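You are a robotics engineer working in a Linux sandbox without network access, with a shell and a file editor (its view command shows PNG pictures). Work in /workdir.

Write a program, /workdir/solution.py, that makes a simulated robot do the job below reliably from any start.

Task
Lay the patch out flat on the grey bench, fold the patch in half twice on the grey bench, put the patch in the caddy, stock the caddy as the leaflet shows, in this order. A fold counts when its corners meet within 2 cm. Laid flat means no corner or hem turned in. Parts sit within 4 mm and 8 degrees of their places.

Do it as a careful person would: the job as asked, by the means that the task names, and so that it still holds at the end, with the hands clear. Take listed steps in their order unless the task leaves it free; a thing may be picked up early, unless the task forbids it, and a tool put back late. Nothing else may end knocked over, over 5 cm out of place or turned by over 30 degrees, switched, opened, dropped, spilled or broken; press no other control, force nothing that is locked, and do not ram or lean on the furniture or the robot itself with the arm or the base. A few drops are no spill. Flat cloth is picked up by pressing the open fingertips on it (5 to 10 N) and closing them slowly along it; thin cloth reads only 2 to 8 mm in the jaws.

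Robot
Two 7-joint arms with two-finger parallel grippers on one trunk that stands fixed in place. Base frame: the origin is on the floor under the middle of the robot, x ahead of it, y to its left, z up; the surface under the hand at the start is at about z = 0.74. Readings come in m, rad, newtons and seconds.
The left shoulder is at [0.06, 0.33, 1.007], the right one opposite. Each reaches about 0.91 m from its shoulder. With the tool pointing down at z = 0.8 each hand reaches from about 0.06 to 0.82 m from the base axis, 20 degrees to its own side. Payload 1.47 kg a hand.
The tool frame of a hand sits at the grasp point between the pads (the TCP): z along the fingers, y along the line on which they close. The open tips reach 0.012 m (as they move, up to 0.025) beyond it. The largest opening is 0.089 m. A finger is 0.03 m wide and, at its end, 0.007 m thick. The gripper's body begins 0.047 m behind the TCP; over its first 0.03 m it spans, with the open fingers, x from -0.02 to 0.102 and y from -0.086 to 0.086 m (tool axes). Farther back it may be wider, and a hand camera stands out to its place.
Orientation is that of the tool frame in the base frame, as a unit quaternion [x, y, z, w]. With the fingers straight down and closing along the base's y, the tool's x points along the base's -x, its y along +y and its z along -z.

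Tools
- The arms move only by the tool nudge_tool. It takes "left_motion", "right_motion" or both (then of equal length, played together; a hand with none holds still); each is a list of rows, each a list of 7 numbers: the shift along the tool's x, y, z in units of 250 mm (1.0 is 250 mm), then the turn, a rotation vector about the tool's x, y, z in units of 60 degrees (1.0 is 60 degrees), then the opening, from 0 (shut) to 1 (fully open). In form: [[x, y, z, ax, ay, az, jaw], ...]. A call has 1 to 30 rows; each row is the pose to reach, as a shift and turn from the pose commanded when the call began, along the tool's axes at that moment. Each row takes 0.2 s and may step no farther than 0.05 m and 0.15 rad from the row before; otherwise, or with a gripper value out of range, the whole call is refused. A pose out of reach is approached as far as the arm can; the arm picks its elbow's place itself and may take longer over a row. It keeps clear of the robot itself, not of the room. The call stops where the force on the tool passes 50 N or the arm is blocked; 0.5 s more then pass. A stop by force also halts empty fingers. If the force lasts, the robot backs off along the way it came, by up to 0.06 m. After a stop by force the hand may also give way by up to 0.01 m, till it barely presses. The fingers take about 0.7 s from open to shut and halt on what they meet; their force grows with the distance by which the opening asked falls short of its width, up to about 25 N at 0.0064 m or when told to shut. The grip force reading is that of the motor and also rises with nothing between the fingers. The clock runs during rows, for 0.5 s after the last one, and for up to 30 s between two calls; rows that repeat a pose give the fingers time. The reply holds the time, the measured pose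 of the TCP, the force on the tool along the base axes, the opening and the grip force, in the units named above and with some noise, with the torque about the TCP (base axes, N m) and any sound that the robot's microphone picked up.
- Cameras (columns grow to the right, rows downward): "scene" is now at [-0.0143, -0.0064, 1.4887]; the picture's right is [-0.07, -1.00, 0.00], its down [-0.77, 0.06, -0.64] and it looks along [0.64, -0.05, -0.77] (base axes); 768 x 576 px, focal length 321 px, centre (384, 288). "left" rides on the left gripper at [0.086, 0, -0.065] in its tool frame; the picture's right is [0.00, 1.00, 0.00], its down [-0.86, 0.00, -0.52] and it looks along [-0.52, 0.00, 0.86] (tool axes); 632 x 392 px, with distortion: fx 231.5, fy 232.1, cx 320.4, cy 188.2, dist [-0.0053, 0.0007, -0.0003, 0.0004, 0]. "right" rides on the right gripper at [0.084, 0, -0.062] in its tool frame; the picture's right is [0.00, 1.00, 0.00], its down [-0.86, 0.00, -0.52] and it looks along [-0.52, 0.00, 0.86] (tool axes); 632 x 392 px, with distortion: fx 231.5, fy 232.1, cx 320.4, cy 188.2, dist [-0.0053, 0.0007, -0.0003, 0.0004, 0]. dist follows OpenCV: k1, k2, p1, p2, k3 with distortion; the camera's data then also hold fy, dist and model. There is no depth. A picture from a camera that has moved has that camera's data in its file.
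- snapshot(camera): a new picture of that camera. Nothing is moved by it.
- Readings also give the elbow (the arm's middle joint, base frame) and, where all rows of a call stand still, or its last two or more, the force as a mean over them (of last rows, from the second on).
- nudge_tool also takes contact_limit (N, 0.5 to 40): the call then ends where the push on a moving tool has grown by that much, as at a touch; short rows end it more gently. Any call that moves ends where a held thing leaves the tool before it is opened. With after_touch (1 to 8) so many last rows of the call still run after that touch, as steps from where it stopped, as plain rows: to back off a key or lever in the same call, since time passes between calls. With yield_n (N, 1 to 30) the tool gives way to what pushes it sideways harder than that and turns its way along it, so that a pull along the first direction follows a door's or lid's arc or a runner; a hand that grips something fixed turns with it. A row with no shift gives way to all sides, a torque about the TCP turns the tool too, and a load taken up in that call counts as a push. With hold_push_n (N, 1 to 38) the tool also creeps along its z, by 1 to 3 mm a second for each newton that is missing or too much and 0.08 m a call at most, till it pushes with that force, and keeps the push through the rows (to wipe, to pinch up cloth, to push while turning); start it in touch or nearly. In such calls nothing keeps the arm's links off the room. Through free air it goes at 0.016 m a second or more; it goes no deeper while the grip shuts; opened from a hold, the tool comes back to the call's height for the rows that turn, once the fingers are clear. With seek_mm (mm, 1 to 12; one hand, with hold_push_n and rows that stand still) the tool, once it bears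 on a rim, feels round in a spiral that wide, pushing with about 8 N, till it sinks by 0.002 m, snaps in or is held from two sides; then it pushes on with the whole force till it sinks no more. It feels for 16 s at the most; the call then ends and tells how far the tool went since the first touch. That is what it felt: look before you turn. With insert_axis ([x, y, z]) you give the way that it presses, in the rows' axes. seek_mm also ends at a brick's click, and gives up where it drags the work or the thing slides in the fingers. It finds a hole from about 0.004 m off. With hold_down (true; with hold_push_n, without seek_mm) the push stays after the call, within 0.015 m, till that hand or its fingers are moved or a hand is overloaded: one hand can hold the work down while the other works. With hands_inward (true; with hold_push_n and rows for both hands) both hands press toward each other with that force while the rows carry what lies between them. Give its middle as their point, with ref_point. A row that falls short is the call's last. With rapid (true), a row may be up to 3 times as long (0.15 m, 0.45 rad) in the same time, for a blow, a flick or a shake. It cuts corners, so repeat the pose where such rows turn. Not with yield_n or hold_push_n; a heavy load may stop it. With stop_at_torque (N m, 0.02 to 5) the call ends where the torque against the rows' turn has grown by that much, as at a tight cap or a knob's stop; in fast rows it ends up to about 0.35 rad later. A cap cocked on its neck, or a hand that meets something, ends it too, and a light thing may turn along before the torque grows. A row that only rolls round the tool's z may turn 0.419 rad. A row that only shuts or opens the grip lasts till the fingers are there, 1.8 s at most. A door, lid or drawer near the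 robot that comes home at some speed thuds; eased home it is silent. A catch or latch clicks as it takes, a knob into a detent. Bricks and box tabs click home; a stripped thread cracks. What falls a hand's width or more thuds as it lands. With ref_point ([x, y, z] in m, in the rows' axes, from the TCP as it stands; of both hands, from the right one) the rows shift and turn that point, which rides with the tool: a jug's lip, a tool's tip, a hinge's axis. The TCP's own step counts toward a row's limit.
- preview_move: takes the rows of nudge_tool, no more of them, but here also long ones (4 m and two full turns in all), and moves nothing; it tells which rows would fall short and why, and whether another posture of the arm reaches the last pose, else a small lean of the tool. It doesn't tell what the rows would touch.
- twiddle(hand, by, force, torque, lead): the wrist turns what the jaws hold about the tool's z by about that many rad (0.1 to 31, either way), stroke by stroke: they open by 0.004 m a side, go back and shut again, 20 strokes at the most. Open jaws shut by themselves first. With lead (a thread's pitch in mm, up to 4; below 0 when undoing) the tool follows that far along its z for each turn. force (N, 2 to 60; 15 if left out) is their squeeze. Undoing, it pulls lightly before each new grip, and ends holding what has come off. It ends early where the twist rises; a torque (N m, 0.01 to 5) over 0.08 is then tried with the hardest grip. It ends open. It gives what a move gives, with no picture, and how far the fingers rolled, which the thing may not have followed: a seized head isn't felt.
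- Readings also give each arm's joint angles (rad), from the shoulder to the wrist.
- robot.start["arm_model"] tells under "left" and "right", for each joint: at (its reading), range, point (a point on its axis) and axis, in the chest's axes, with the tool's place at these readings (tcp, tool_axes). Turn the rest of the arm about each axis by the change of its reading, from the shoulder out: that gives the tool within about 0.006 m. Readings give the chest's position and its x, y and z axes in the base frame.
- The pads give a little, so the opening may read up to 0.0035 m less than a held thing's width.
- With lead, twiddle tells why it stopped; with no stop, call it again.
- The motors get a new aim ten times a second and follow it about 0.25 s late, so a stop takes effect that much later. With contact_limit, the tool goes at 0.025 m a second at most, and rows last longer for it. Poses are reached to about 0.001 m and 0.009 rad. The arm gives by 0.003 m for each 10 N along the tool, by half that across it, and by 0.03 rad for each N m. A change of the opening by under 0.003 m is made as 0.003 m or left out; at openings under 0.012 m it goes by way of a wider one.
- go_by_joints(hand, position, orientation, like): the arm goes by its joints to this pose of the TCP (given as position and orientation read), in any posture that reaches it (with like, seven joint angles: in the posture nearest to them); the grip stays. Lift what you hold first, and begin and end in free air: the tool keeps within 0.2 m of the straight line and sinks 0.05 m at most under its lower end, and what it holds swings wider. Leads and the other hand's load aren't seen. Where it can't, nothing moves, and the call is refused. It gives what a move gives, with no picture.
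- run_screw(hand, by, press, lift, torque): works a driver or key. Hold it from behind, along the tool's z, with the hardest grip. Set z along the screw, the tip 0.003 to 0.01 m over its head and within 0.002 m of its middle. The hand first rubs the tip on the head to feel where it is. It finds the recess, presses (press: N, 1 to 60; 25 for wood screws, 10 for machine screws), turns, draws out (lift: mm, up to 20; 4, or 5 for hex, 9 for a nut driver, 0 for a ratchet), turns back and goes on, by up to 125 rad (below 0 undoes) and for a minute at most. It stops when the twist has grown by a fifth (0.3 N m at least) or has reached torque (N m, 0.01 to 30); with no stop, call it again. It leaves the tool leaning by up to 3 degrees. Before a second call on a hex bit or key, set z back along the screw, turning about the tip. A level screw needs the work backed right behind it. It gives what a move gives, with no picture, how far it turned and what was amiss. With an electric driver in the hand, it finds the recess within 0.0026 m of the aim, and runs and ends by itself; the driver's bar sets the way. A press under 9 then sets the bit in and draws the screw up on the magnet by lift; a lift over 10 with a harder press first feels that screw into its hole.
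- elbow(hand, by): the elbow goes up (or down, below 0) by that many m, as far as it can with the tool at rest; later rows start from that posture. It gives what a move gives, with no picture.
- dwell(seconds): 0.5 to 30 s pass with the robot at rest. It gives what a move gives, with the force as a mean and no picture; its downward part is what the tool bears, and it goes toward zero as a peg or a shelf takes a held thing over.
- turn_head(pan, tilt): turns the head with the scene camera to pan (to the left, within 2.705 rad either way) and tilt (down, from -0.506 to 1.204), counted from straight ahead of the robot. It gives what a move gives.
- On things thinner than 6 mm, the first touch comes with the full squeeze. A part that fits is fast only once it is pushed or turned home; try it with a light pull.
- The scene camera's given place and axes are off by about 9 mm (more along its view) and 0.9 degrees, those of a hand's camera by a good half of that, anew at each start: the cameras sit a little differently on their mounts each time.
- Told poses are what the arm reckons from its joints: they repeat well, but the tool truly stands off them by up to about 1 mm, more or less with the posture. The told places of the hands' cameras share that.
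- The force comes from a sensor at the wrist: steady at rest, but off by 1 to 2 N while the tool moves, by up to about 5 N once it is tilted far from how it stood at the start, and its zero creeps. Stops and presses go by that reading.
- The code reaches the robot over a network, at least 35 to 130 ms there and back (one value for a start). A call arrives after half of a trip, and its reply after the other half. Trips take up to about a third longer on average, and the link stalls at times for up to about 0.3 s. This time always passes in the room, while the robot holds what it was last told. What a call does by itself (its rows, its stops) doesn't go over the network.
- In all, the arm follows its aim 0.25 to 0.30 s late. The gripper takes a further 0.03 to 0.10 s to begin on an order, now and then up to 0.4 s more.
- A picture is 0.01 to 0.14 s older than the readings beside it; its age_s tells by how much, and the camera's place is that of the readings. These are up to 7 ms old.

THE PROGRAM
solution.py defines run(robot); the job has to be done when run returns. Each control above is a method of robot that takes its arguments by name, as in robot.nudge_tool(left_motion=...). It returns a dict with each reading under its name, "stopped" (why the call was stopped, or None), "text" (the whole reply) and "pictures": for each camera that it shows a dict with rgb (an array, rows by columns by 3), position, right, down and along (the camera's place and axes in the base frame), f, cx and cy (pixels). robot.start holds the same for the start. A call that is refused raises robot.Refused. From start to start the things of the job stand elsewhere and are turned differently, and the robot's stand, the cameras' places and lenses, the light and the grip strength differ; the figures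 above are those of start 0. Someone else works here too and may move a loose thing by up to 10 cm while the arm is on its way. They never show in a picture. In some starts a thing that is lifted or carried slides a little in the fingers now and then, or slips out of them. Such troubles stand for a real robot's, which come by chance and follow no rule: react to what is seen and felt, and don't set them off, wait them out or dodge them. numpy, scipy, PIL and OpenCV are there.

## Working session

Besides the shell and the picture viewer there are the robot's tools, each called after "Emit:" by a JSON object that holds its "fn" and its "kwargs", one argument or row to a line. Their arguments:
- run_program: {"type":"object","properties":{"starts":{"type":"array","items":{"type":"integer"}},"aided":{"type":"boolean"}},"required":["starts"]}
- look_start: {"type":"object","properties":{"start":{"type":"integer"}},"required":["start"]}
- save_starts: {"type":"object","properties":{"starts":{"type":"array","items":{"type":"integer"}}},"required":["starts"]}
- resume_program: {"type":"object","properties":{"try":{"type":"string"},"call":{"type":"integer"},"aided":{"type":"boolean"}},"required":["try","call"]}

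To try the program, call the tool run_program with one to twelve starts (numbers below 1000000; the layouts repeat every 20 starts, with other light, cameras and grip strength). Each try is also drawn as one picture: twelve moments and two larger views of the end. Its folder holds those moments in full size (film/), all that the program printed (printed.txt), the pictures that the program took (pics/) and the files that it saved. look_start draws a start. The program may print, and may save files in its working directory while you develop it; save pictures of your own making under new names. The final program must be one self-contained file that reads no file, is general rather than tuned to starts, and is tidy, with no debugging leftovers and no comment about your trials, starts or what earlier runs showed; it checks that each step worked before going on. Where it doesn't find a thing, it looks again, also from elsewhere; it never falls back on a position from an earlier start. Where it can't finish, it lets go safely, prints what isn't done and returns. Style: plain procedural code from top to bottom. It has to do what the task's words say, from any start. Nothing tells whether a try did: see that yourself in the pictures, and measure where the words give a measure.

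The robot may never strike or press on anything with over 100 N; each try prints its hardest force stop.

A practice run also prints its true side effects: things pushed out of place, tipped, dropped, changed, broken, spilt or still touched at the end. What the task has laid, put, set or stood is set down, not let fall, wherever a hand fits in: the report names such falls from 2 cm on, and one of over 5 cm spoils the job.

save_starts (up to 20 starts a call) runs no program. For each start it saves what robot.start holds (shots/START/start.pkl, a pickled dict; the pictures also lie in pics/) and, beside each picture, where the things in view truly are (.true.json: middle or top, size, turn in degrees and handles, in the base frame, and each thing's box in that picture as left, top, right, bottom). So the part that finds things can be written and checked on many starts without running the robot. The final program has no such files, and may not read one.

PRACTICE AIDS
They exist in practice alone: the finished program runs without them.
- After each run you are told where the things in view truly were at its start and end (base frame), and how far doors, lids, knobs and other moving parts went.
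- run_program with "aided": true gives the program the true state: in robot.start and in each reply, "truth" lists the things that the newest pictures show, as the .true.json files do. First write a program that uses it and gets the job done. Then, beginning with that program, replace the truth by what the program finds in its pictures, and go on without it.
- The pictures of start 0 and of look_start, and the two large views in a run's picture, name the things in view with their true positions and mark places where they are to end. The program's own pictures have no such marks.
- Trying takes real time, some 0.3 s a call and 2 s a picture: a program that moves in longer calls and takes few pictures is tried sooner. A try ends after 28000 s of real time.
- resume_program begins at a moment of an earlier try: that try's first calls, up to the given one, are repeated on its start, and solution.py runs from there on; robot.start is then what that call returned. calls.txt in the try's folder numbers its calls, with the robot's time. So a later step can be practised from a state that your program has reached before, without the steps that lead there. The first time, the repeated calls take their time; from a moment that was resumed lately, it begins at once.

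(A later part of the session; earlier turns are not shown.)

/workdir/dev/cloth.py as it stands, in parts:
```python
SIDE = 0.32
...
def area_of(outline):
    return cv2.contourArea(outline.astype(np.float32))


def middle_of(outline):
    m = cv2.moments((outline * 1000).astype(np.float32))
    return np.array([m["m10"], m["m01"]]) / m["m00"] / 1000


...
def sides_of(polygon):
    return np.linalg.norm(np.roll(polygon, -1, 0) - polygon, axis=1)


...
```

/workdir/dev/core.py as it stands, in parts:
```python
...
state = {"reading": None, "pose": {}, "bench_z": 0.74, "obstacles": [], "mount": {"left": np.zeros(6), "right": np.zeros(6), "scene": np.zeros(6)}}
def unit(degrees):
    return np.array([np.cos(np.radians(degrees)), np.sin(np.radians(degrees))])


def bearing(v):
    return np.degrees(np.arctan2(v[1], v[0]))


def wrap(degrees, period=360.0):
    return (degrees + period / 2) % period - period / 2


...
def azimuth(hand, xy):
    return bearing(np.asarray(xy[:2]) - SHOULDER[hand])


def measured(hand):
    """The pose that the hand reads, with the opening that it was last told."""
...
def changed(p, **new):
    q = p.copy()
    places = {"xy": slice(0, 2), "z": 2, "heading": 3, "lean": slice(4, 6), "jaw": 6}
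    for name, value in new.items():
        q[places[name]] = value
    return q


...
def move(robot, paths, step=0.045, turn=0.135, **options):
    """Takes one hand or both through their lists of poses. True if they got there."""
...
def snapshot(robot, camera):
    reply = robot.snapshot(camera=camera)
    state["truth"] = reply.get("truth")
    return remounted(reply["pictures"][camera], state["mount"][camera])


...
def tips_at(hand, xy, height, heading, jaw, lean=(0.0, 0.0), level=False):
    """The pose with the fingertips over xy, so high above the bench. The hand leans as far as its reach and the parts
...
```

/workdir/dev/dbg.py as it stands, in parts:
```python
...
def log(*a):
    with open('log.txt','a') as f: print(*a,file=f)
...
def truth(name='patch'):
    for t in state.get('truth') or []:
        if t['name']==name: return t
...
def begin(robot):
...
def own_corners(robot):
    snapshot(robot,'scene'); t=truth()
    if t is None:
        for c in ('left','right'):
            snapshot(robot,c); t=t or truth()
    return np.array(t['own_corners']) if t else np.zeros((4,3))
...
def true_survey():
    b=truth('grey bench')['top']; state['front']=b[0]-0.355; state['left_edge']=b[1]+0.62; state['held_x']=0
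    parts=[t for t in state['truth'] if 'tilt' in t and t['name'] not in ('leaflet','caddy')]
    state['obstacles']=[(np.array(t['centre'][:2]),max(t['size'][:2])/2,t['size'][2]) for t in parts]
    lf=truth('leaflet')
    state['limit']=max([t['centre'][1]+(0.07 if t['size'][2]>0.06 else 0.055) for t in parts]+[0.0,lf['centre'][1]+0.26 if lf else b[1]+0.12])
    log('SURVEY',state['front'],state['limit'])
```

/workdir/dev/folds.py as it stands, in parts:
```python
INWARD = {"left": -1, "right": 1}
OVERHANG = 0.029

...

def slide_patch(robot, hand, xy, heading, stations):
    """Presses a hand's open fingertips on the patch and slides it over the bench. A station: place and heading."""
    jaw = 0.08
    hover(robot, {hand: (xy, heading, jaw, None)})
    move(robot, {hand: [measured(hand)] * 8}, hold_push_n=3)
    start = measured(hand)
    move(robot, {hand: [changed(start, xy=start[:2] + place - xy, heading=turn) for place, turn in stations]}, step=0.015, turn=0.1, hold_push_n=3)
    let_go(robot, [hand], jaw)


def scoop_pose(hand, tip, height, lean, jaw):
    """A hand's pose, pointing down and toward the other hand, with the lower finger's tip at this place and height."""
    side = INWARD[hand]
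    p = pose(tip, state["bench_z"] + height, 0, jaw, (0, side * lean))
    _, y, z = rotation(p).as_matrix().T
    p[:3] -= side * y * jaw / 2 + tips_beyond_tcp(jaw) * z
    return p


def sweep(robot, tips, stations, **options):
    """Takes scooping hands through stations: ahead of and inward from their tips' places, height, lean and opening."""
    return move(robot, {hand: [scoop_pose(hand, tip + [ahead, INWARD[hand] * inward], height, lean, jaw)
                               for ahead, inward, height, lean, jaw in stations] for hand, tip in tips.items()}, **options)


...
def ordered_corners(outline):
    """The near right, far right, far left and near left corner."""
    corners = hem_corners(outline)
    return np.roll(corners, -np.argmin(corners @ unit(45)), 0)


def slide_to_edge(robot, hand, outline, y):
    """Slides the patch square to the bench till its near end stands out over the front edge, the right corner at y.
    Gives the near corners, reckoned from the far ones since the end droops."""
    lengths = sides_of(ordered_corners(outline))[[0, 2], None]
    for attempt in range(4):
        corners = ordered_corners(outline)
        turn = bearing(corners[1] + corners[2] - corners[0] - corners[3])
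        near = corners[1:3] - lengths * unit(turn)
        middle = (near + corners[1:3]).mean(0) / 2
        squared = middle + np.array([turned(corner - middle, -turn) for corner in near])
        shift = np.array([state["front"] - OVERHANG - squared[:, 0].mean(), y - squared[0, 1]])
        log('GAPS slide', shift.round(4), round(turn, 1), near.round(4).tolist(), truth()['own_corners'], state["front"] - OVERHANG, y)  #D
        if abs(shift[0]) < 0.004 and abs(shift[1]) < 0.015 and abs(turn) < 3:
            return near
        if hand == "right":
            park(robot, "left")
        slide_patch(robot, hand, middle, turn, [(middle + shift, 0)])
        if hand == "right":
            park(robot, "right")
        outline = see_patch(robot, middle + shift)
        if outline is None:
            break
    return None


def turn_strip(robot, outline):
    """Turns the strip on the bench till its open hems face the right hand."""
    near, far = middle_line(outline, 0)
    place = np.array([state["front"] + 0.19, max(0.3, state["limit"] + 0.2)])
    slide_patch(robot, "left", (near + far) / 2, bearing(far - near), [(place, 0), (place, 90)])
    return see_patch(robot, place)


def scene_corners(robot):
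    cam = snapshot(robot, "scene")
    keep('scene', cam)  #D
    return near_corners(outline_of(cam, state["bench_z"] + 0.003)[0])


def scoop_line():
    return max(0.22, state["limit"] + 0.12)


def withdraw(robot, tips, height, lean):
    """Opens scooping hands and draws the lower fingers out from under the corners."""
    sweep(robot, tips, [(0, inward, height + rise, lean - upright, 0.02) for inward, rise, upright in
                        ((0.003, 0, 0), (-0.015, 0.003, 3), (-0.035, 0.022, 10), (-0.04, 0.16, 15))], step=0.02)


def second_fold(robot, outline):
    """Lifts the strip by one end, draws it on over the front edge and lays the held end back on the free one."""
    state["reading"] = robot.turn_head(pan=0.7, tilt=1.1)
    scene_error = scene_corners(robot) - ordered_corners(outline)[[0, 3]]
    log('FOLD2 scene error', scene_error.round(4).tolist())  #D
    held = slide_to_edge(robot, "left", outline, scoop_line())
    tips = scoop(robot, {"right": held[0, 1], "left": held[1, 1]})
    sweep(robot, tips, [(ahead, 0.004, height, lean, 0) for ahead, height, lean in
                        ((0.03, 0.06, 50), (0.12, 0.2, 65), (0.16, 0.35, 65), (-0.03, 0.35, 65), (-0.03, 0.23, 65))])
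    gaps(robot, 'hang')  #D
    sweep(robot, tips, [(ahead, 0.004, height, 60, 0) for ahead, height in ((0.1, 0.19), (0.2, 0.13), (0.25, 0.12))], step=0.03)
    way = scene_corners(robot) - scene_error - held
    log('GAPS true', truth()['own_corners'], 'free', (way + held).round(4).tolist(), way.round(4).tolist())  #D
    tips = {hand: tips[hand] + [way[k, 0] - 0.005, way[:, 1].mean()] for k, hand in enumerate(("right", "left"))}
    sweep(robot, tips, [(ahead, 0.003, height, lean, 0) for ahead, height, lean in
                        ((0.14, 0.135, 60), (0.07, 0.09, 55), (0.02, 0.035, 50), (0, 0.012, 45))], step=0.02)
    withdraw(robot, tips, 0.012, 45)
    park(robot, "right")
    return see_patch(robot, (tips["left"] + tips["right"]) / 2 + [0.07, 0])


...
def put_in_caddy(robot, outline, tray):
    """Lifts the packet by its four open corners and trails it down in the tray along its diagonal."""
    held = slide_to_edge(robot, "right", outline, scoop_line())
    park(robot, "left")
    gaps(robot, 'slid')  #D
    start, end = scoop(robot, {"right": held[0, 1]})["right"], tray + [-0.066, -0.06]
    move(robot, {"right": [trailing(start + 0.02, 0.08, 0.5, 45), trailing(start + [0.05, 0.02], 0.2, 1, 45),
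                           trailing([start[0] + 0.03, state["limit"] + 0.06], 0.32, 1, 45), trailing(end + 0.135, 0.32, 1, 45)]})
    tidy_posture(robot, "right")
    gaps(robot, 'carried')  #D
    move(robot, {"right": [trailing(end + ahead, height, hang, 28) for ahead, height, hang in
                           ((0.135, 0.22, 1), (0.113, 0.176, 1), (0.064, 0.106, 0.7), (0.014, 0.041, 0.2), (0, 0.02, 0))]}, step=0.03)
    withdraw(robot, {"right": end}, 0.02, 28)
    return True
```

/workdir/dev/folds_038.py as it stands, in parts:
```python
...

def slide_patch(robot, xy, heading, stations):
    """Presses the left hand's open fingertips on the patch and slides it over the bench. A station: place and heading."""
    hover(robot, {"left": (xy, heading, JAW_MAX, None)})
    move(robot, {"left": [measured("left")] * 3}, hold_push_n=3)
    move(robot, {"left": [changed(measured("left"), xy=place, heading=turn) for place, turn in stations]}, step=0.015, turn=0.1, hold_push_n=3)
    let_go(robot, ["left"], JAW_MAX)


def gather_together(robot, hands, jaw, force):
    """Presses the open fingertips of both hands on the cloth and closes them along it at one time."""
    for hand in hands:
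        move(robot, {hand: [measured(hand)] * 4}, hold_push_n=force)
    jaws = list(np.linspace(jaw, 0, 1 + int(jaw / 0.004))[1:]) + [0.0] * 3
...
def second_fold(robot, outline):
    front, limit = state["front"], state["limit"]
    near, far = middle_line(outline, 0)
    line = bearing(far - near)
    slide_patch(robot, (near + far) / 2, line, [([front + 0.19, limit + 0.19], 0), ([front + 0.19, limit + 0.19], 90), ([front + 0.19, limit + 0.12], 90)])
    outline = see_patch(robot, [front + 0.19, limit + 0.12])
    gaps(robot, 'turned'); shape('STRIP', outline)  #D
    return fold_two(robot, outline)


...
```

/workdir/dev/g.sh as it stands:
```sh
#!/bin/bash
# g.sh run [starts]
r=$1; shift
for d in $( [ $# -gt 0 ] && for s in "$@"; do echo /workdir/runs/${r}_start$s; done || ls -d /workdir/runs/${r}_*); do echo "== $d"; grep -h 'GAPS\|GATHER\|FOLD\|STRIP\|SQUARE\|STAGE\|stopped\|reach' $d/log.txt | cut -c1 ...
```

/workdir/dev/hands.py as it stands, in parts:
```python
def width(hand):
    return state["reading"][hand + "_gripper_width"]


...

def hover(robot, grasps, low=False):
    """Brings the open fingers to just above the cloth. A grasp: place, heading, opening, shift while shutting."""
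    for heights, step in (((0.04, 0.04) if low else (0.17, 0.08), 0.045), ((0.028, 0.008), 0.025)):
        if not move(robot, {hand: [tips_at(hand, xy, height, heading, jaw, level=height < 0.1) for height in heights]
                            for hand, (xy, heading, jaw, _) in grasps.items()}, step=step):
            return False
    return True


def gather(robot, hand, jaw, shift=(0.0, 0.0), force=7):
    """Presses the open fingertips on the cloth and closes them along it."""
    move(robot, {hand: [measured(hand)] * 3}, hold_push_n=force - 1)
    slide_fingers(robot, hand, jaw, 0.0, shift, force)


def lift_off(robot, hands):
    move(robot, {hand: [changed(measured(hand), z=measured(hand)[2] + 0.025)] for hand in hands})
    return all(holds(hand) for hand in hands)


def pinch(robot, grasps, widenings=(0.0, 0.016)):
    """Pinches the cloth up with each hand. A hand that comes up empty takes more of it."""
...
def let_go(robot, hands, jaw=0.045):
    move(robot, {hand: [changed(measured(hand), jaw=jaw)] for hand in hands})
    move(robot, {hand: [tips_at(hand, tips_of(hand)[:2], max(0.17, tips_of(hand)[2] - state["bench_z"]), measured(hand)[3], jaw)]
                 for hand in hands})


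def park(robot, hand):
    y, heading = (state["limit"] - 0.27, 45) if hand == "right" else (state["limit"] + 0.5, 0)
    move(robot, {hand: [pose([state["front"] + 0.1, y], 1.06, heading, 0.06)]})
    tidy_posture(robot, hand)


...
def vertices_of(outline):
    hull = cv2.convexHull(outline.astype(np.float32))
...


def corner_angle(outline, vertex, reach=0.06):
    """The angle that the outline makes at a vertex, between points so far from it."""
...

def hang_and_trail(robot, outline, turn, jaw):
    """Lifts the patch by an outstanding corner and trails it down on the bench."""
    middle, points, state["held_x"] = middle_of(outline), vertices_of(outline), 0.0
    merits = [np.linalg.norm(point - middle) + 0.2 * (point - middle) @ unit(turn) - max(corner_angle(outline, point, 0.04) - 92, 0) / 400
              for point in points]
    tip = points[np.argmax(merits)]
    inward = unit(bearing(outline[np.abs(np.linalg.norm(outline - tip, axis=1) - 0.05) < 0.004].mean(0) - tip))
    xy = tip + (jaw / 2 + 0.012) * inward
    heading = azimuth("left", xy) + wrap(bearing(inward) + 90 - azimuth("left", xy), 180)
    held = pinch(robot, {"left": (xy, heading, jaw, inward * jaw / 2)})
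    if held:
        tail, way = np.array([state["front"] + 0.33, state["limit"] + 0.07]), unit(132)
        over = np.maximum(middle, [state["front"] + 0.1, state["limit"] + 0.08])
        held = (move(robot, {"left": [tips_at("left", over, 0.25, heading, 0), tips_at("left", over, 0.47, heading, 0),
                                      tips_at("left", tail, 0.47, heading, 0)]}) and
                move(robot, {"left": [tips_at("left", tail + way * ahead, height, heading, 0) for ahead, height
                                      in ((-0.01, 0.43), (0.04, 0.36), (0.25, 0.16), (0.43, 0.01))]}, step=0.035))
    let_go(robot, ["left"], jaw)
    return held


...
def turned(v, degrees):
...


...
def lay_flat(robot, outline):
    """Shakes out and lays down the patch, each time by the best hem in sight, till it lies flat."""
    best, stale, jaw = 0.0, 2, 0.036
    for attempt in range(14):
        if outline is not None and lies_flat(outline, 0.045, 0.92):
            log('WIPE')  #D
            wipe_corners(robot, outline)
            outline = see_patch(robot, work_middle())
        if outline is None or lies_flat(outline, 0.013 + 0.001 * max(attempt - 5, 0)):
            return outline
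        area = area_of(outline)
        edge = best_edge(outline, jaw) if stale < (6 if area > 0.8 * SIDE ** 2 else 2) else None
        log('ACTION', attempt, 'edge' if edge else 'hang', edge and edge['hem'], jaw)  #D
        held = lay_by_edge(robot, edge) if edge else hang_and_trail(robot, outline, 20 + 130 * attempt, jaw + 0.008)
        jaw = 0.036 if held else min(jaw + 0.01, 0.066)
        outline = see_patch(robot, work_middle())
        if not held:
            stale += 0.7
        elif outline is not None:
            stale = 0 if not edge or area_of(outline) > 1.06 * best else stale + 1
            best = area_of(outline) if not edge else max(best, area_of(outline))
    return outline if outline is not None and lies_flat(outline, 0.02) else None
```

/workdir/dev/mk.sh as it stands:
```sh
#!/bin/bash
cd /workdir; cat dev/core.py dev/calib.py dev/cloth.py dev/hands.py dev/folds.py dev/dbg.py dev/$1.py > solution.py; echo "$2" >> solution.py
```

View /tmp/m.png

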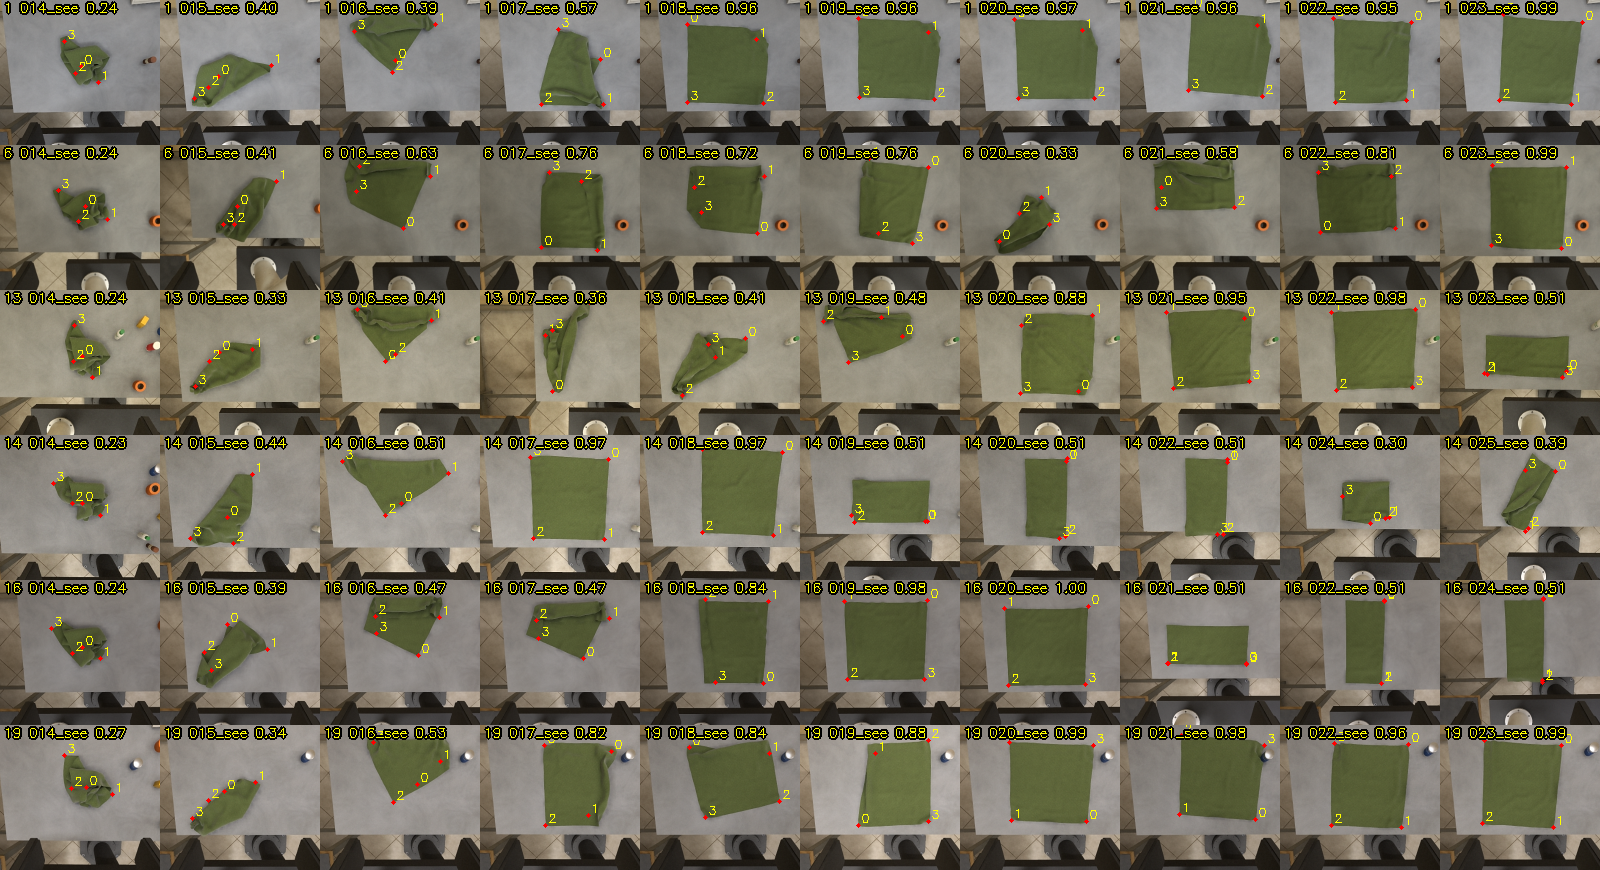

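```bash
cd /workdir; grep -A17 FOLD1 runs/046_start13/log.txt | sed -E 's/q\[[^]]*\]//g; s/\( *[0-9]+\)//' | cut -c1-230; grep -h 'FLAT?' runs/046_start{13,14,3,6,2,19}/log.txt | awk '{print}' | grep -v '0\.0[0-8][0-9][0-9] \[' | cut -c1-140
```

```text
FOLD1 [0.4421 0.1336] [0.4293 0.4638] [[0.594, 0.139, 0.741], [0.583, 0.473, 0.741], [0.271, 0.464, 0.744], [0.286, 0.136, 0.75]]
 360.3   r [0.4425, 0.1456, 0.8439] [92.0, -0.0, -0.0] F[-0.7, 0.2, -0.4] w0.0437 g0.0  l [0.4312, 0.4508, 0.8438] [92.0, 0.0, -0.0] F[0.5, 0.3, 0.4] w0.0424 g0.0 
 361.7   r [0.4436, 0.1458, 0.7726] [92.0, -0.0, 0.0] F[-0.4, 0.0, 0.0] w0.0437 g0.1  l [0.4303, 0.4527, 0.7713] [92.0, -0.0, 0.0] F[0.7, -0.1, 0.5] w0.0424 g0.0 
 363.4   r [0.4441, 0.1461, 0.7658] [92.0, 0.0, 0.0] F[-0.7, -0.4, 3.6] w0.0416 g0.2 
 365.9   r [0.4455, 0.1471, 0.7664] [92.0, 1.0, 0.0] F[-0.1, 0.3, 7.8] w0.0023 g26.2 
 367.1   l [0.4308, 0.4526, 0.7653] [92.0, -0.0, 0.0] F[0.9, -0.1, 2.5] w0.0424 g0.0 
 369.7   l [0.4313, 0.4531, 0.7664] [92.0, 0.0, 0.0] F[-0.1, 0.5, 7.2] w0.0061 g3.3 
 371.0   r [0.4436, 0.1457, 0.7858] [92.0, 0.0, 0.0] F[-0.3, 0.2, -0.3] w0.0023 g26.0  l [0.4307, 0.4523, 0.7892] [93.0, -0.0, 0.0] F[0.5, -0.1, 0.3] w0.0023 g25.7 
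GATHER 0.0023 0.0023
 373.4   l [0.2698, 0.507, 0.9639] [90.0, 0.0, -0.0] F[0.3, -0.1, 0.2] w0.0023 g26.0  r [0.2705, 0.1982, 0.9647] [90.0, -0.0, 0.0] F[-0.1, 0.0, -0.6] w0.0023 g26.2 
 374.6  stopped in row 2 (left hand): the force on the tool changed by as much as was asked; the commanded pose now lies on the row's line, as far along as the tool got l [0.2698, 0.5125, 0.9638] [90.0, -0.0, -0.0] F[0.2, -1.9, 0.
STRETCH 0.318257235592042
GAPS hang [[9, 326, -25], [0, 341, -25], [3, 12, -34]] max 342 pairs 36 0.08 0.951
 377.3   l [0.249, 0.5097, 0.7859] [90.0, -20.0, 0.0] F[0.1, 0.0, 0.1] w0.0023 g25.8  r [0.2492, 0.1948, 0.7849] [90.0, -20.0, -0.0] F[-0.2, -0.5, 0.4] w0.0023 g26.2 
 379.8   l [0.419, 0.5079, 0.7755] [90.0, -0.0, -0.0] F[0.4, 0.1, 0.4] w0.0023 g25.8  r [0.4198, 0.1959, 0.7753] [90.0, -0.0, -0.0] F[-0.5, 0.0, -0.1] w0.0023 g25.8 
GAPS drawn [[-13, 335, -2], [-11, 348, -1], [-25, 17, 2]] max 348 pairs 30 0.5 0.763
 381.1   r [0.4198, 0.1959, 0.7753] [90.0, -0.0, -0.0] F[-0.5, 0.0, -0.2] w0.0304 g0.0  l [0.4189, 0.5079, 0.7755] [90.0, -0.0, -0.0] F[0.4, 0.1, 0.3] w0.0304 g0.0 
 382.0   r [0.4592, 0.1957, 0.844] [90.0, -0.0, -0.0] F[-0.6, -0.2, -1.1] w0.0304 g0.1  l [0.4586, 0.5076, 0.8459] [90.0, -0.0, -0.0] F[0.6, 0.0, -0.1] w0.0304 g0.0 
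FLAT? area 0.0926 [0.318 0.268 0.308 0.27 ] [0.023 0.016 0.024 0.008] [1. 1. 3. 5.] 0.88 [0.311 0.285 0.276 0.252]
FLAT? area 0.0926 [0.318 0.268 0.308 0.27 ] [0.023 0.016 0.024 0.008] [1. 1. 3. 5.] 0.88 [0.311 0.285 0.276 0.252]
FLAT? area 0.0980 [0.321 0.269 0.321 0.3  ] [0.006 0.016 0.024 0.009] [ 1.  1.  6. 10.] 0.95 [0.309 0.309 0.328 0.257]
FLAT? area 0.1025 [0.326 0.303 0.328 0.307] [0.005 0.011 0.009 0.01 ] [ 1.  1.  4. 10.] 0.98 [0.334 0.312 0.328 0.308]
FLAT? area 0.1017 [0.32  0.303 0.324 0.305] [0.007 0.016 0.007 0.007] [1. 1. 1. 1.] 0.97 [0.326 0.311 0.33  0.31 ]
FLAT? area 0.1019 [0.325 0.306 0.324 0.302] [0.007 0.007 0.007 0.009] [1. 1. 1. 1.] 0.97 [0.33  0.308 0.331 0.312]
FLAT? area 0.1018 [0.327 0.299 0.316 0.308] [0.005 0.005 0.017 0.008] [1. 1. 5. 1.] 0.98 [0.324 0.311 0.333 0.303]
FLAT? area 0.1027 [0.324 0.303 0.323 0.309] [0.005 0.006 0.011 0.006] [1. 1. 4. 1.] 0.99 [0.331 0.314 0.332 0.307]
FLAT? area 0.0932 [0.307 0.246 0.292 0.311] [0.008 0.008 0.066 0.028] [ 1. 15.  1.  3.] 0.91 [0.31  0.271 0.225 0.316]
FLAT? area 0.0932 [0.307 0.246 0.292 0.311] [0.008 0.008 0.066 0.028] [ 1. 15.  1.  3.] 0.91 [0.31  0.271 0.225 0.316]
FLAT? area 0.1000 [0.322 0.29  0.323 0.285] [0.026 0.011 0.014 0.007] [ 1. 15.  1.  1.] 0.98 [0.307 0.288 0.331 0.301]
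FLAT? area 0.1013 [0.285 0.327 0.301 0.327] [0.002 0.025 0.006 0.011] [ 1. 19.  1.  1.] 0.99 [0.315 0.29  0.335 0.309]
FLAT? area 0.0906 [0.309 0.274 0.301 0.297] [0.004 0.022 0.006 0.01 ] [1. 1. 4. 1.] 0.87 [0.285 0.27  0.28  0.312]
FLAT? area 0.0906 [0.309 0.274 0.301 0.297] [0.004 0.022 0.006 0.01 ] [1. 1. 4. 1.] 0.87 [0.285 0.27  0.28  0.312]
FLAT? area 0.1014 [0.324 0.302 0.321 0.303] [0.011 0.007 0.01  0.005] [ 1. 19.  1.  1.] 0.99 [0.33  0.308 0.33  0.309]
FLAT? area 0.1013 [0.327 0.294 0.313 0.304] [0.007 0.008 0.015 0.014] [ 1.  1. 14.  2.] 0.99 [0.331 0.294 0.319 0.312]
FLAT? area 0.1031 [0.327 0.302 0.327 0.308] [0.006 0.008 0.007 0.006] [ 1.  1. 13.  1.] 1.0 [0.332 0.305 0.333 0.316]
FLAT? area 0.1018 [0.3   0.327 0.308 0.322] [0.014 0.006 0.005 0.007] [2. 1. 3. 3.] 0.97 [0.33  0.306 0.332 0.315]
FLAT? area 0.1026 [0.308 0.331 0.308 0.325] [0.008 0.006 0.004 0.003] [1. 1. 2. 3.] 0.99 [0.332 0.313 0.336 0.315]
FLAT? area 0.0914 [0.298 0.317 0.238 0.325] [0.009 0.017 0.011 0.062] [1. 1. 1. 1.] 0.88 [0.301 0.218 0.326 0.305]
FLAT? area 0.0914 [0.298 0.317 0.238 0.325] [0.009 0.017 0.011 0.062] [1. 1. 1. 1.] 0.88 [0.301 0.218 0.326 0.305]
FLAT? area 0.1029 [0.3   0.327 0.304 0.326] [0.01  0.008 0.006 0.011] [1. 1. 1. 1.] 0.99 [0.327 0.31  0.332 0.309]
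FLAT? area 0.1017 [0.292 0.324 0.303 0.327] [0.006 0.02  0.006 0.009] [1. 1. 1. 1.] 0.98 [0.332 0.311 0.332 0.297]
FLAT? area 0.1013 [0.327 0.289 0.323 0.304] [0.009 0.008 0.019 0.007] [1. 1. 1. 1.] 0.96 [0.334 0.311 0.329 0.292]
FLAT? area 0.1028 [0.329 0.302 0.329 0.308] [0.007 0.005 0.01  0.004] [1. 1. 1. 1.] 0.99 [0.335 0.315 0.335 0.308]
```

```bash
cd /workdir; grep -B2 'PIC 17 ' runs/046_start11/log.txt | cut -c1-150; t=$(grep -B1 'PIC 17 ' runs/046_start11/log.txt | head -1 | awk '{print $1}'); grep -A2 " $t s" runs/046_start11/calls.txt; grep 'mount\|SURVEY' runs/046_start11/log.txt
cat > dev/exp25.py <<'EOF'
def run(robot):
    begin(robot); state['reading']=robot.dwell(seconds=0.5)
    snapshot(robot,'scene'); true_survey()
    for jaw,force in ((.03,7),(.034,7),(.034,3),(.027,10),(.03,3),(.038,3)):
      for k in range(3):
        c=own_corners(robot)[:,:2]; tip=(c[0]+c[2])/2; inward=unit(bearing((c[1]+c[3])/2-tip))
        xy=tip+(0.04+0.013*k)*inward+(k-1)*0.012*np.array([-inward[1],inward[0]])
        heading = azimuth("left", xy) + wrap(bearing(inward) + 90 - azimuth("left", xy), 180)
        hover(robot,{'left':(xy,heading,jaw,None)},low=k+(jaw!=.03 or force!=7)>0)
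        gather(robot,'left',jaw,force=force); lift_off(robot,['left']); lift_off(robot,['left'])
        c=own_corners(robot)
        log('GAPS',jaw,force,k,width('left'),state['reading']['left_grip_force'],np.round(1000*(c[[0,2],2]-.74)))
        p=measured('left'); move(robot,{'left':[changed(p,z=p[2]-.045),changed(p,z=p[2]-.045,jaw=jaw),changed(p,jaw=jaw)]})
EOF
dev/mk.sh exp25
```

```text
 168.5 (  618)  r [0.3196, -0.2691, 1.0612] [45.0, 0.0, -0.0] F[-0.8, -0.4, 0.2] w0.0605 g0.0 q[0.7, -0.8, -0.3, 2.4, -0.2, 1.5, -0.3]
 170.7 (  621)  l [0.3145, 0.1788, 1.1465] [-0.0, 22.0, 0.0] F[-0.1, 0.0, 0.0] w0.0887 g0.0 q[0.3, -0.9, 0.3, 2.3, 0.0, 1.4, 0.4]
PIC 17 see ([[0.257, 0.291, 0.746], [0.264, 0.003, 0.741], [0.254, 0.301, 0.743], [0.517, 0.254, 0.762]], 0.47, 0.786)
78 170.7 s nudge_tool
79 170.8 s snapshot
80 174.5 s nudge_tool
SURVEY 0.21999999999999997 0.0
mount [ 5.3 -0.8 -4.3  0.3 -1.1 -2.1] 418 [0.35 0.3  0.37 0.66 0.54 0.79]
```

Emit:
{"fn": "resume_program", "kwargs": {
  "try": "runs/046_start11",
  "call": 79,
  "aided": true
}}

```text
start 11: the program ran to its end; ended at 350 s after 164 calls; force stops 0; side effects: none; picture: runs/047_start11/film.png
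truly, at the start (base frame, m): patch middle [0.444, 0.194, 0.76], its own corners [[0.441, 0.196, 0.741], [0.364, 0.146, 0.755], [0.396, 0.167, 0.787], [0.564, 0.295, 0.741]], 24% lying open; grey bench top [0.575, -0.15, 0.74], turned -90.0 degrees; caddy top [0.393, -0.48, 0.746], turned -90.0 degrees; eyelet tin middle [0.277, -0.131, 0.76], turned 49.0 degrees; needle case middle [0.423, -0.077, 0.771], turned 100.0 degrees; twine spool middle [0.448, -0.17, 0.768], turned 146.0 degrees; beeswax block middle [0.414, -0.227, 0.761], turned 179.0 degrees; pole splint middle [0.356, -0.301, 0.773], turned -98.0 degrees; seam sealer bottle middle [0.54, -0.203, 0.775], turned 168.0 degrees; patch tape roll middle [0.436, -0.296, 0.755], turned 93.0 degrees; leaflet middle [0.728, -0.293, 0.873], turned -101.0 degrees; caddy middle [0.425, -0.48, 0.762], turned -90.0 degrees
truly, at the end (base frame, m): patch middle [0.292, 0.245, 0.748], its own corners [[0.199, 0.314, 0.745], [0.198, 0.083, 0.738], [0.22, 0.278, 0.747], [0.401, 0.313, 0.774]], 39% lying open; grey bench top [0.575, -0.15, 0.74], turned -90.0 degrees; caddy top [0.393, -0.48, 0.746], turned -90.0 degrees; eyelet tin middle [0.277, -0.131, 0.76], turned 49.0 degrees; needle case middle [0.423, -0.077, 0.771], turned 100.0 degrees; twine spool middle [0.448, -0.17, 0.768], turned 146.0 degrees; beeswax block middle [0.414, -0.227, 0.761], turned 179.0 degrees; pole splint middle [0.356, -0.301, 0.773], turned -98.0 degrees; seam sealer bottle middle [0.54, -0.203, 0.775], turned 168.0 degrees; patch tape roll middle [0.436, -0.296, 0.755], turned 93.0 degrees; caddy middle [0.425, -0.48, 0.762], turned -90.0 degrees
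```

```bash
cd /workdir; dev/g.sh 047
```

```text
== /workdir/runs/047_start11
GAPS 0.03 7 0 0.0 21.7 [4. 1.]
GAPS 0.03 7 1 0.0017 27.8 [6. 5.]
GAPS 0.03 7 2 0.002 28.0 [9. 2.]
 209.6 (  656) stopped in row 1 (left hand): the held thing left the tool; the commanded pose is now the measured one l [0.2691, 0.2696, 0.7929] [39.0, -12.0, -10.0] F[0.1, 0.0, -0.1] w0.0 g22.2 q[0.0
GAPS 0.034 7 0 0.0 23.5 [4. 1.]
GAPS 0.034 7 1 0.0017 28.0 [ 7. 20.]
GAPS 0.034 7 2 0.0017 27.7 [7. 3.]
GAPS 0.034 3 0 0.0061 5.5 [ 8. 29.]
GAPS 0.034 3 1 0.0 23.1 [7. 3.]
GAPS 0.034 3 2 0.0 22.6 [7. 4.]
GAPS 0.027 10 0 0.0007 16.8 [9. 4.]
GAPS 0.027 10 1 0.0014 17.3 [8. 3.]
GAPS 0.027 10 2 0.0024 5.6 [6. 8.]
GAPS 0.03 3 0 0.0 22.4 [7. 3.]
GAPS 0.03 3 1 0.0 23.0 [6. 3.]
GAPS 0.03 3 2 0.002 27.7 [7. 3.]
GAPS 0.038 3 0 0.0037 27.6 [ 6. 39.]
GAPS 0.038 3 1 0.002 27.8 [ 6. 32.]
GAPS 0.038 3 2 0.0024 28.1 [ 6. 19.]
```

```bash
cd /workdir; python3 - <<'EOF'
s=open('dev/hands.py').read()
a=s.index('def hang_and_trail'); b=s.index('    if held:\n        tail, way')
s=s[:a]+'''def apex_of(outline):
    """The square corner of a patch that lies folded to a triangle, else None."""
    size, points = cv2.minEnclosingTriangle((1000 * outline[:, None]).astype(np.float32))
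    points = points[:, 0].astype(float) / 1000
    if area_of(outline) > 0.85 * size / 1e6 and 0.4 < area_of(outline) / SIDE ** 2 < 0.54:
        return outline[np.argmin(np.linalg.norm(outline - points[np.argmax(sides_of(points)) - 1], axis=1))]
    return None


def hang_and_trail(robot, outline, turn, jaw):
    """Lifts the patch by an outstanding corner and trails it down on the bench. A triangle is lifted by a small pinch
    well inside its square corner, which takes the upper layer alone."""
    middle, points, apex, state["held_x"] = middle_of(outline), vertices_of(outline), apex_of(outline), 0.0
    merits = [np.linalg.norm(point - middle) + 0.2 * (point - middle) @ unit(turn) - max(corner_angle(outline, point, 0.04) - 92, 0) / 400
              for point in points]
    tip = points[np.argmax(merits)] if apex is None else apex
    inward = unit(bearing(outline[np.abs(np.linalg.norm(outline - tip, axis=1) - 0.05) < 0.004].mean(0) - tip))
    jaw, depth = (jaw + 0.008, 0.012) if apex is None else (jaw + 0.002, 0.032)
    log('APEX', apex)  #D
    xy = tip + (jaw / 2 + depth) * inward
    heading = azimuth("left", xy) + wrap(bearing(inward) + 90 - azimuth("left", xy), 180)
    held = pinch(robot, {"left": (xy, heading, jaw, inward * jaw / 2)})
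'''+s[b:]
s=s.replace("20 + 130 * attempt, jaw + 0.008)","20 + 130 * attempt, jaw)").replace("for attempt in range(14):","for attempt in range(30):")
s=s.replace("0.013 + 0.001 * max(attempt - 5, 0)","np.clip(0.008 + 0.001 * attempt, 0.013, 0.018)")
s=s.replace('''def hover(robot, grasps, low=False):''','''def hover(robot, grasps, low=False, lean=0):''').replace("tips_at(hand, xy, height, heading, jaw, level=height < 0.1)","tips_at(hand, xy, height, heading, jaw, lean * unit(heading), height < 0.1)")
open('dev/hands.py','w').write(s)

s=open('dev/folds.py').read()
a=s.index('def slide_patch'); b=s.index('def scoop_pose')
s=s[:a]+'''def slide_patch(robot, xy, heading, stations):
    """Presses the left hand's open fingertips on the patch and slides it over the bench. A station: place and heading."""
    jaw, lean = 0.08, -14 if stations[-1][0][0] < 0.34 else 0
    if hover(robot, {"left": (xy, heading, jaw, None)}, lean=lean):
        move(robot, {"left": [measured("left")] * 8}, hold_push_n=3)
        p = measured("left")
        move(robot, {"left": [changed(p, xy=p[:2] + place - xy, heading=turn, lean=turned(p[4:6], turn - heading)) for place, turn in stations]},
             step=0.015, turn=0.1, hold_push_n=3)
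    let_go(robot, ["left"], jaw)


'''+s[b:]
s=s.replace('''        if hand == "right":
            park(robot, "left")
        slide_patch(robot, hand, middle, turn, [(middle + shift, 0)])
        if hand == "right":
            park(robot, "right")
''','''        slide_patch(robot, middle, turn, [(middle + shift, 0)])
''').replace("def slide_to_edge(robot, hand, outline, y):","def slide_to_edge(robot, outline):").replace("the right corner at y.\n","clear of the parts.\n").replace("front edge, clear of","front edge, clear of")
s=s.replace('''    lengths = sides_of(ordered_corners(outline))[[0, 2], None]''','''    lengths, y = sides_of(ordered_corners(outline))[[0, 2], None], max(0.22, state["limit"] + 0.12)''')
s=s.replace('slide_patch(robot, "left", (near','slide_patch(robot, (near').replace('slide_to_edge(robot, "left", outline, scoop_line())','slide_to_edge(robot, outline)').replace('slide_to_edge(robot, "right", outline, scoop_line())','slide_to_edge(robot, outline)')
a=s.index('def scoop_line'); b=s.index('def withdraw'); s=s[:a]+s[b:]
s=s.replace("OVERHANG = 0.029","OVERHANG = 0.026")
a=s.index("    way = scene_corners(robot) - scene_error - held"); b=s.index("    withdraw(robot, tips, 0.012, 45)")
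s=s[:a]+'''    for stations in (((0.14, 0.135, 60), (0.07, 0.09, 55)), ((0.02, 0.035, 50), (0, 0.012, 45))):
        way = scene_corners(robot) - scene_error - held
        log('GAPS true', truth()['own_corners'], 'free', (way + held).round(4).tolist(), way.round(4).tolist())  #D
        aims = {hand: tips[hand] + [way[k, 0] - 0.006, way[:, 1].mean()] for k, hand in enumerate(("right", "left"))}
        sweep(robot, aims, [(ahead, 0.003, height, lean, 0) for ahead, height, lean in stations], step=0.02)
'''+s[b:].replace("withdraw(robot, tips, 0.012, 45)","withdraw(robot, aims, 0.012, 45)").replace('(tips["left"] + tips["right"]) / 2 + [0.07, 0]','(aims["left"] + aims["right"]) / 2 + [0.07, 0]')
open('dev/folds.py','w').write(s)
EOF
python3 dev/km.py /tmp/m.png 3 0.8 runs/046_start13/k*calR.pkl runs/046_start13/k*calL.pkl; ls runs/007_start20; sed -n 1,60p dev/exp3.py | head -40
```

```text
calls.txt
film
film.png
k001_calL.pkl
k002_calL.pkl
k003_calL.pkl
k004_calL.pkl
k005_calL.pkl
k006_calL.pkl
k007_scene.pkl
k008_calR.pkl
k009_calR.pkl
k010_calR.pkl
k011_calR.pkl
k012_calR.pkl
k013_calR.pkl
k014_rack.pkl
k015_rack.pkl
k016_rack.pkl
k017_rack.pkl
k018_rack.pkl
k019_rack.pkl
k020_parts.pkl
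k021_parts.pkl
log.txt
pics
printed.txt
solution.py

def run(robot):
    begin(robot)
    b=truth('grey bench')['top']; x0=b[0]-0.355; cy=b[1]
    settle_posture(robot,'right',pose([0.30,-0.50],1.08,-30,JAW_MAX))
    settle_posture(robot,'left',pose([0.40,0.20],1.08,0,JAW_MAX))
    for xy,z,heading,lean in [((0.40,0.15),1.08,0,25),((0.45,0.10),1.04,-80,20),((0.42,0.15),1.05,-150,15),((0.42,0.05),1.0,-60,0),((0.40,0.10),1.05,70,20),((0.45,0.15),1.0,0,40)]:
        move(robot,{'left':[pose(xy,z,heading,JAW_MAX,lean*unit(heading))]})
        keep('calL',snapshot(robot,'left'))
    move(robot,{'left':[pose((0.35,0.5),1.08,20,JAW_MAX)]})
    keep('scene',snapshot(robot,'scene'))
    for xy,z,heading,lean in [((0.40,-0.30),1.08,0,25),((0.45,-0.25),1.04,80,20),((0.42,-0.25),1.05,160,15),((0.45,-0.15),1.0,60,0),((0.42,-0.25),1.05,-70,20),((0.45,-0.25),1.0,0,40)]:
        move(robot,{'right':[pose(xy,z,heading,JAW_MAX,lean*unit(heading))]})
        keep('calR',snapshot(robot,'right'))
    sx=b[0]-0.15+0.118; sy=cy-0.33
    for xy,z,heading,lean in [((sx-0.06,sy),0.87,0,20),((sx-0.06,sy),0.93,0,20),((sx-0.05,sy+0.05),0.83,0,0),((sx-0.05,sy-0.05),0.83,0,0),((sx,sy-0.03),0.86,90,10),((sx-0.02,sy+0.03),0.86,-90,10)]:
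        move(robot,{'right':[pose(xy,z,heading,JAW_MAX,lean*unit(heading))]})
        keep('rack',snapshot(robot,'right'))
    for xy,z,heading,lean in [((x0+0.15,cy-0.06),0.95,0,20),((x0+0.15,cy-0.1),0.9,90,20)]:
        move(robot,{'right':[pose(xy,z,heading,JAW_MAX,lean*unit(heading))]})
        keep('parts',snapshot(robot,'right'))
```

View /tmp/m.png

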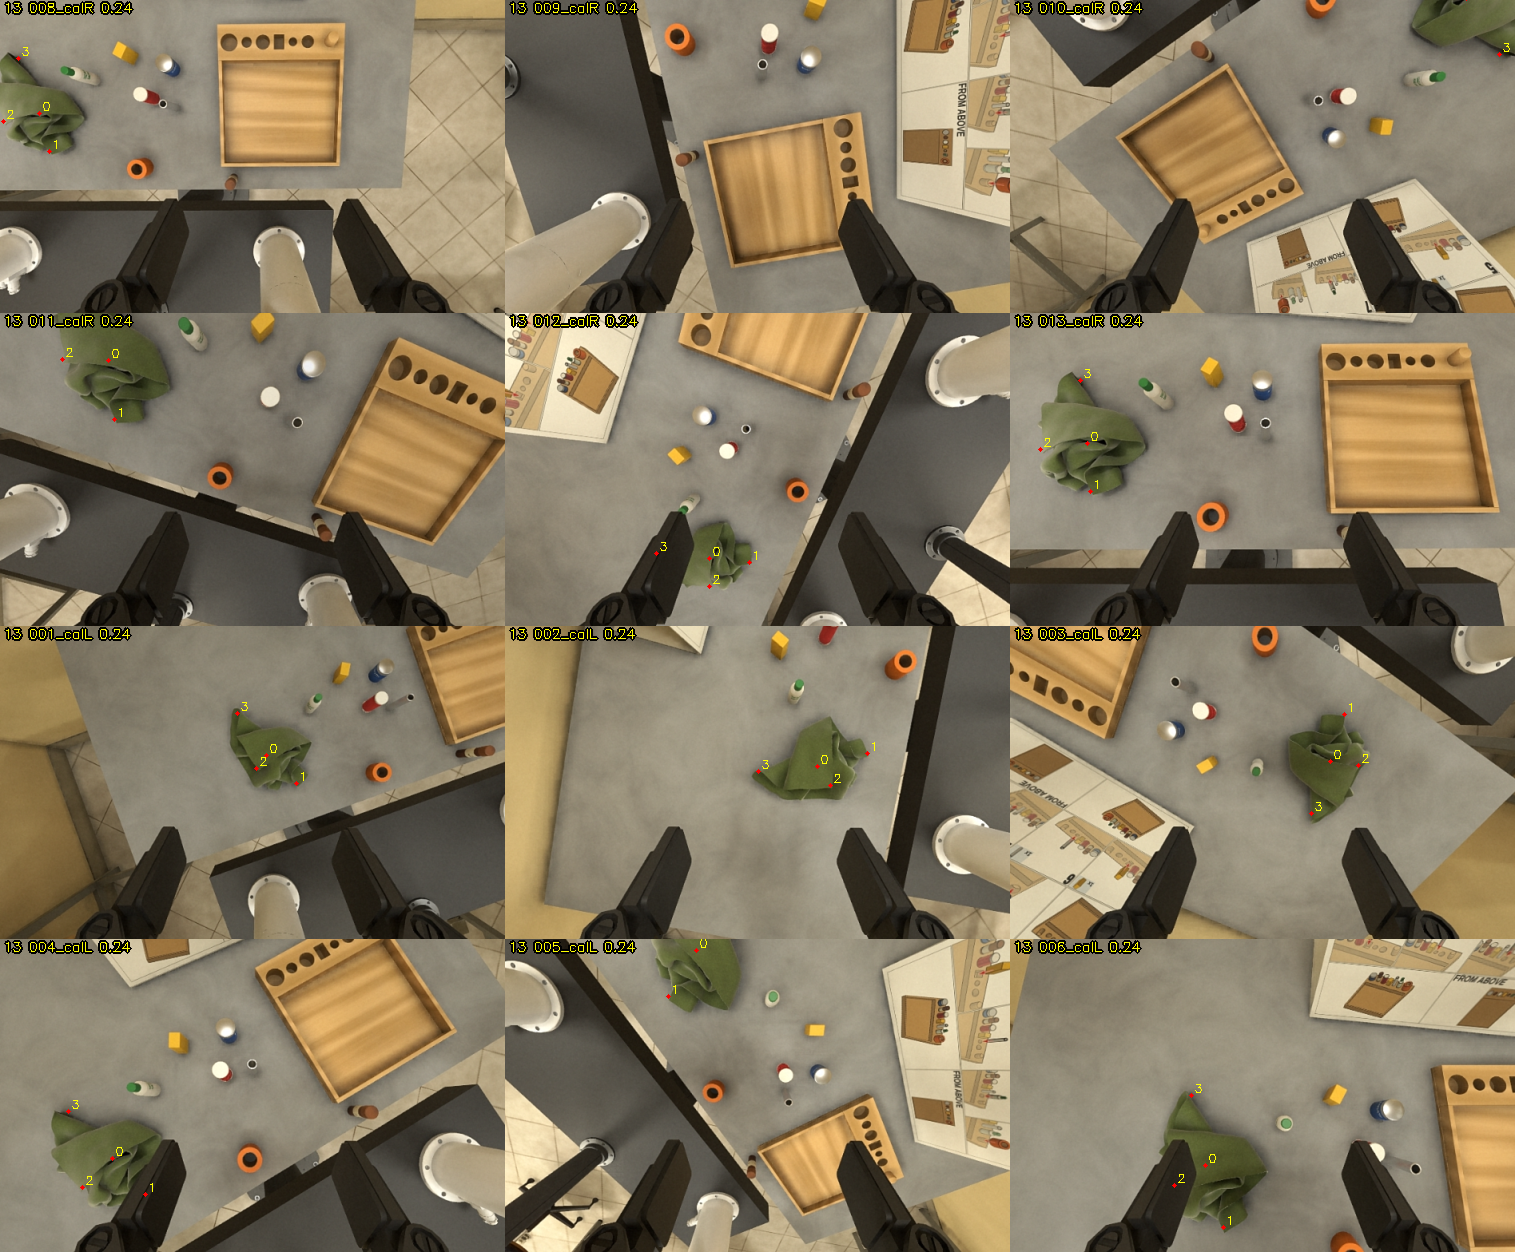

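```bash
cd /workdir; python3 dev/km.py /tmp/m.png 2 1.25 runs/007_start20/k0{14,16,18,20}*.pkl runs/007_start46/k021*.pkl runs/007_start77/k020*.pkl
```

```text
(no output)
```

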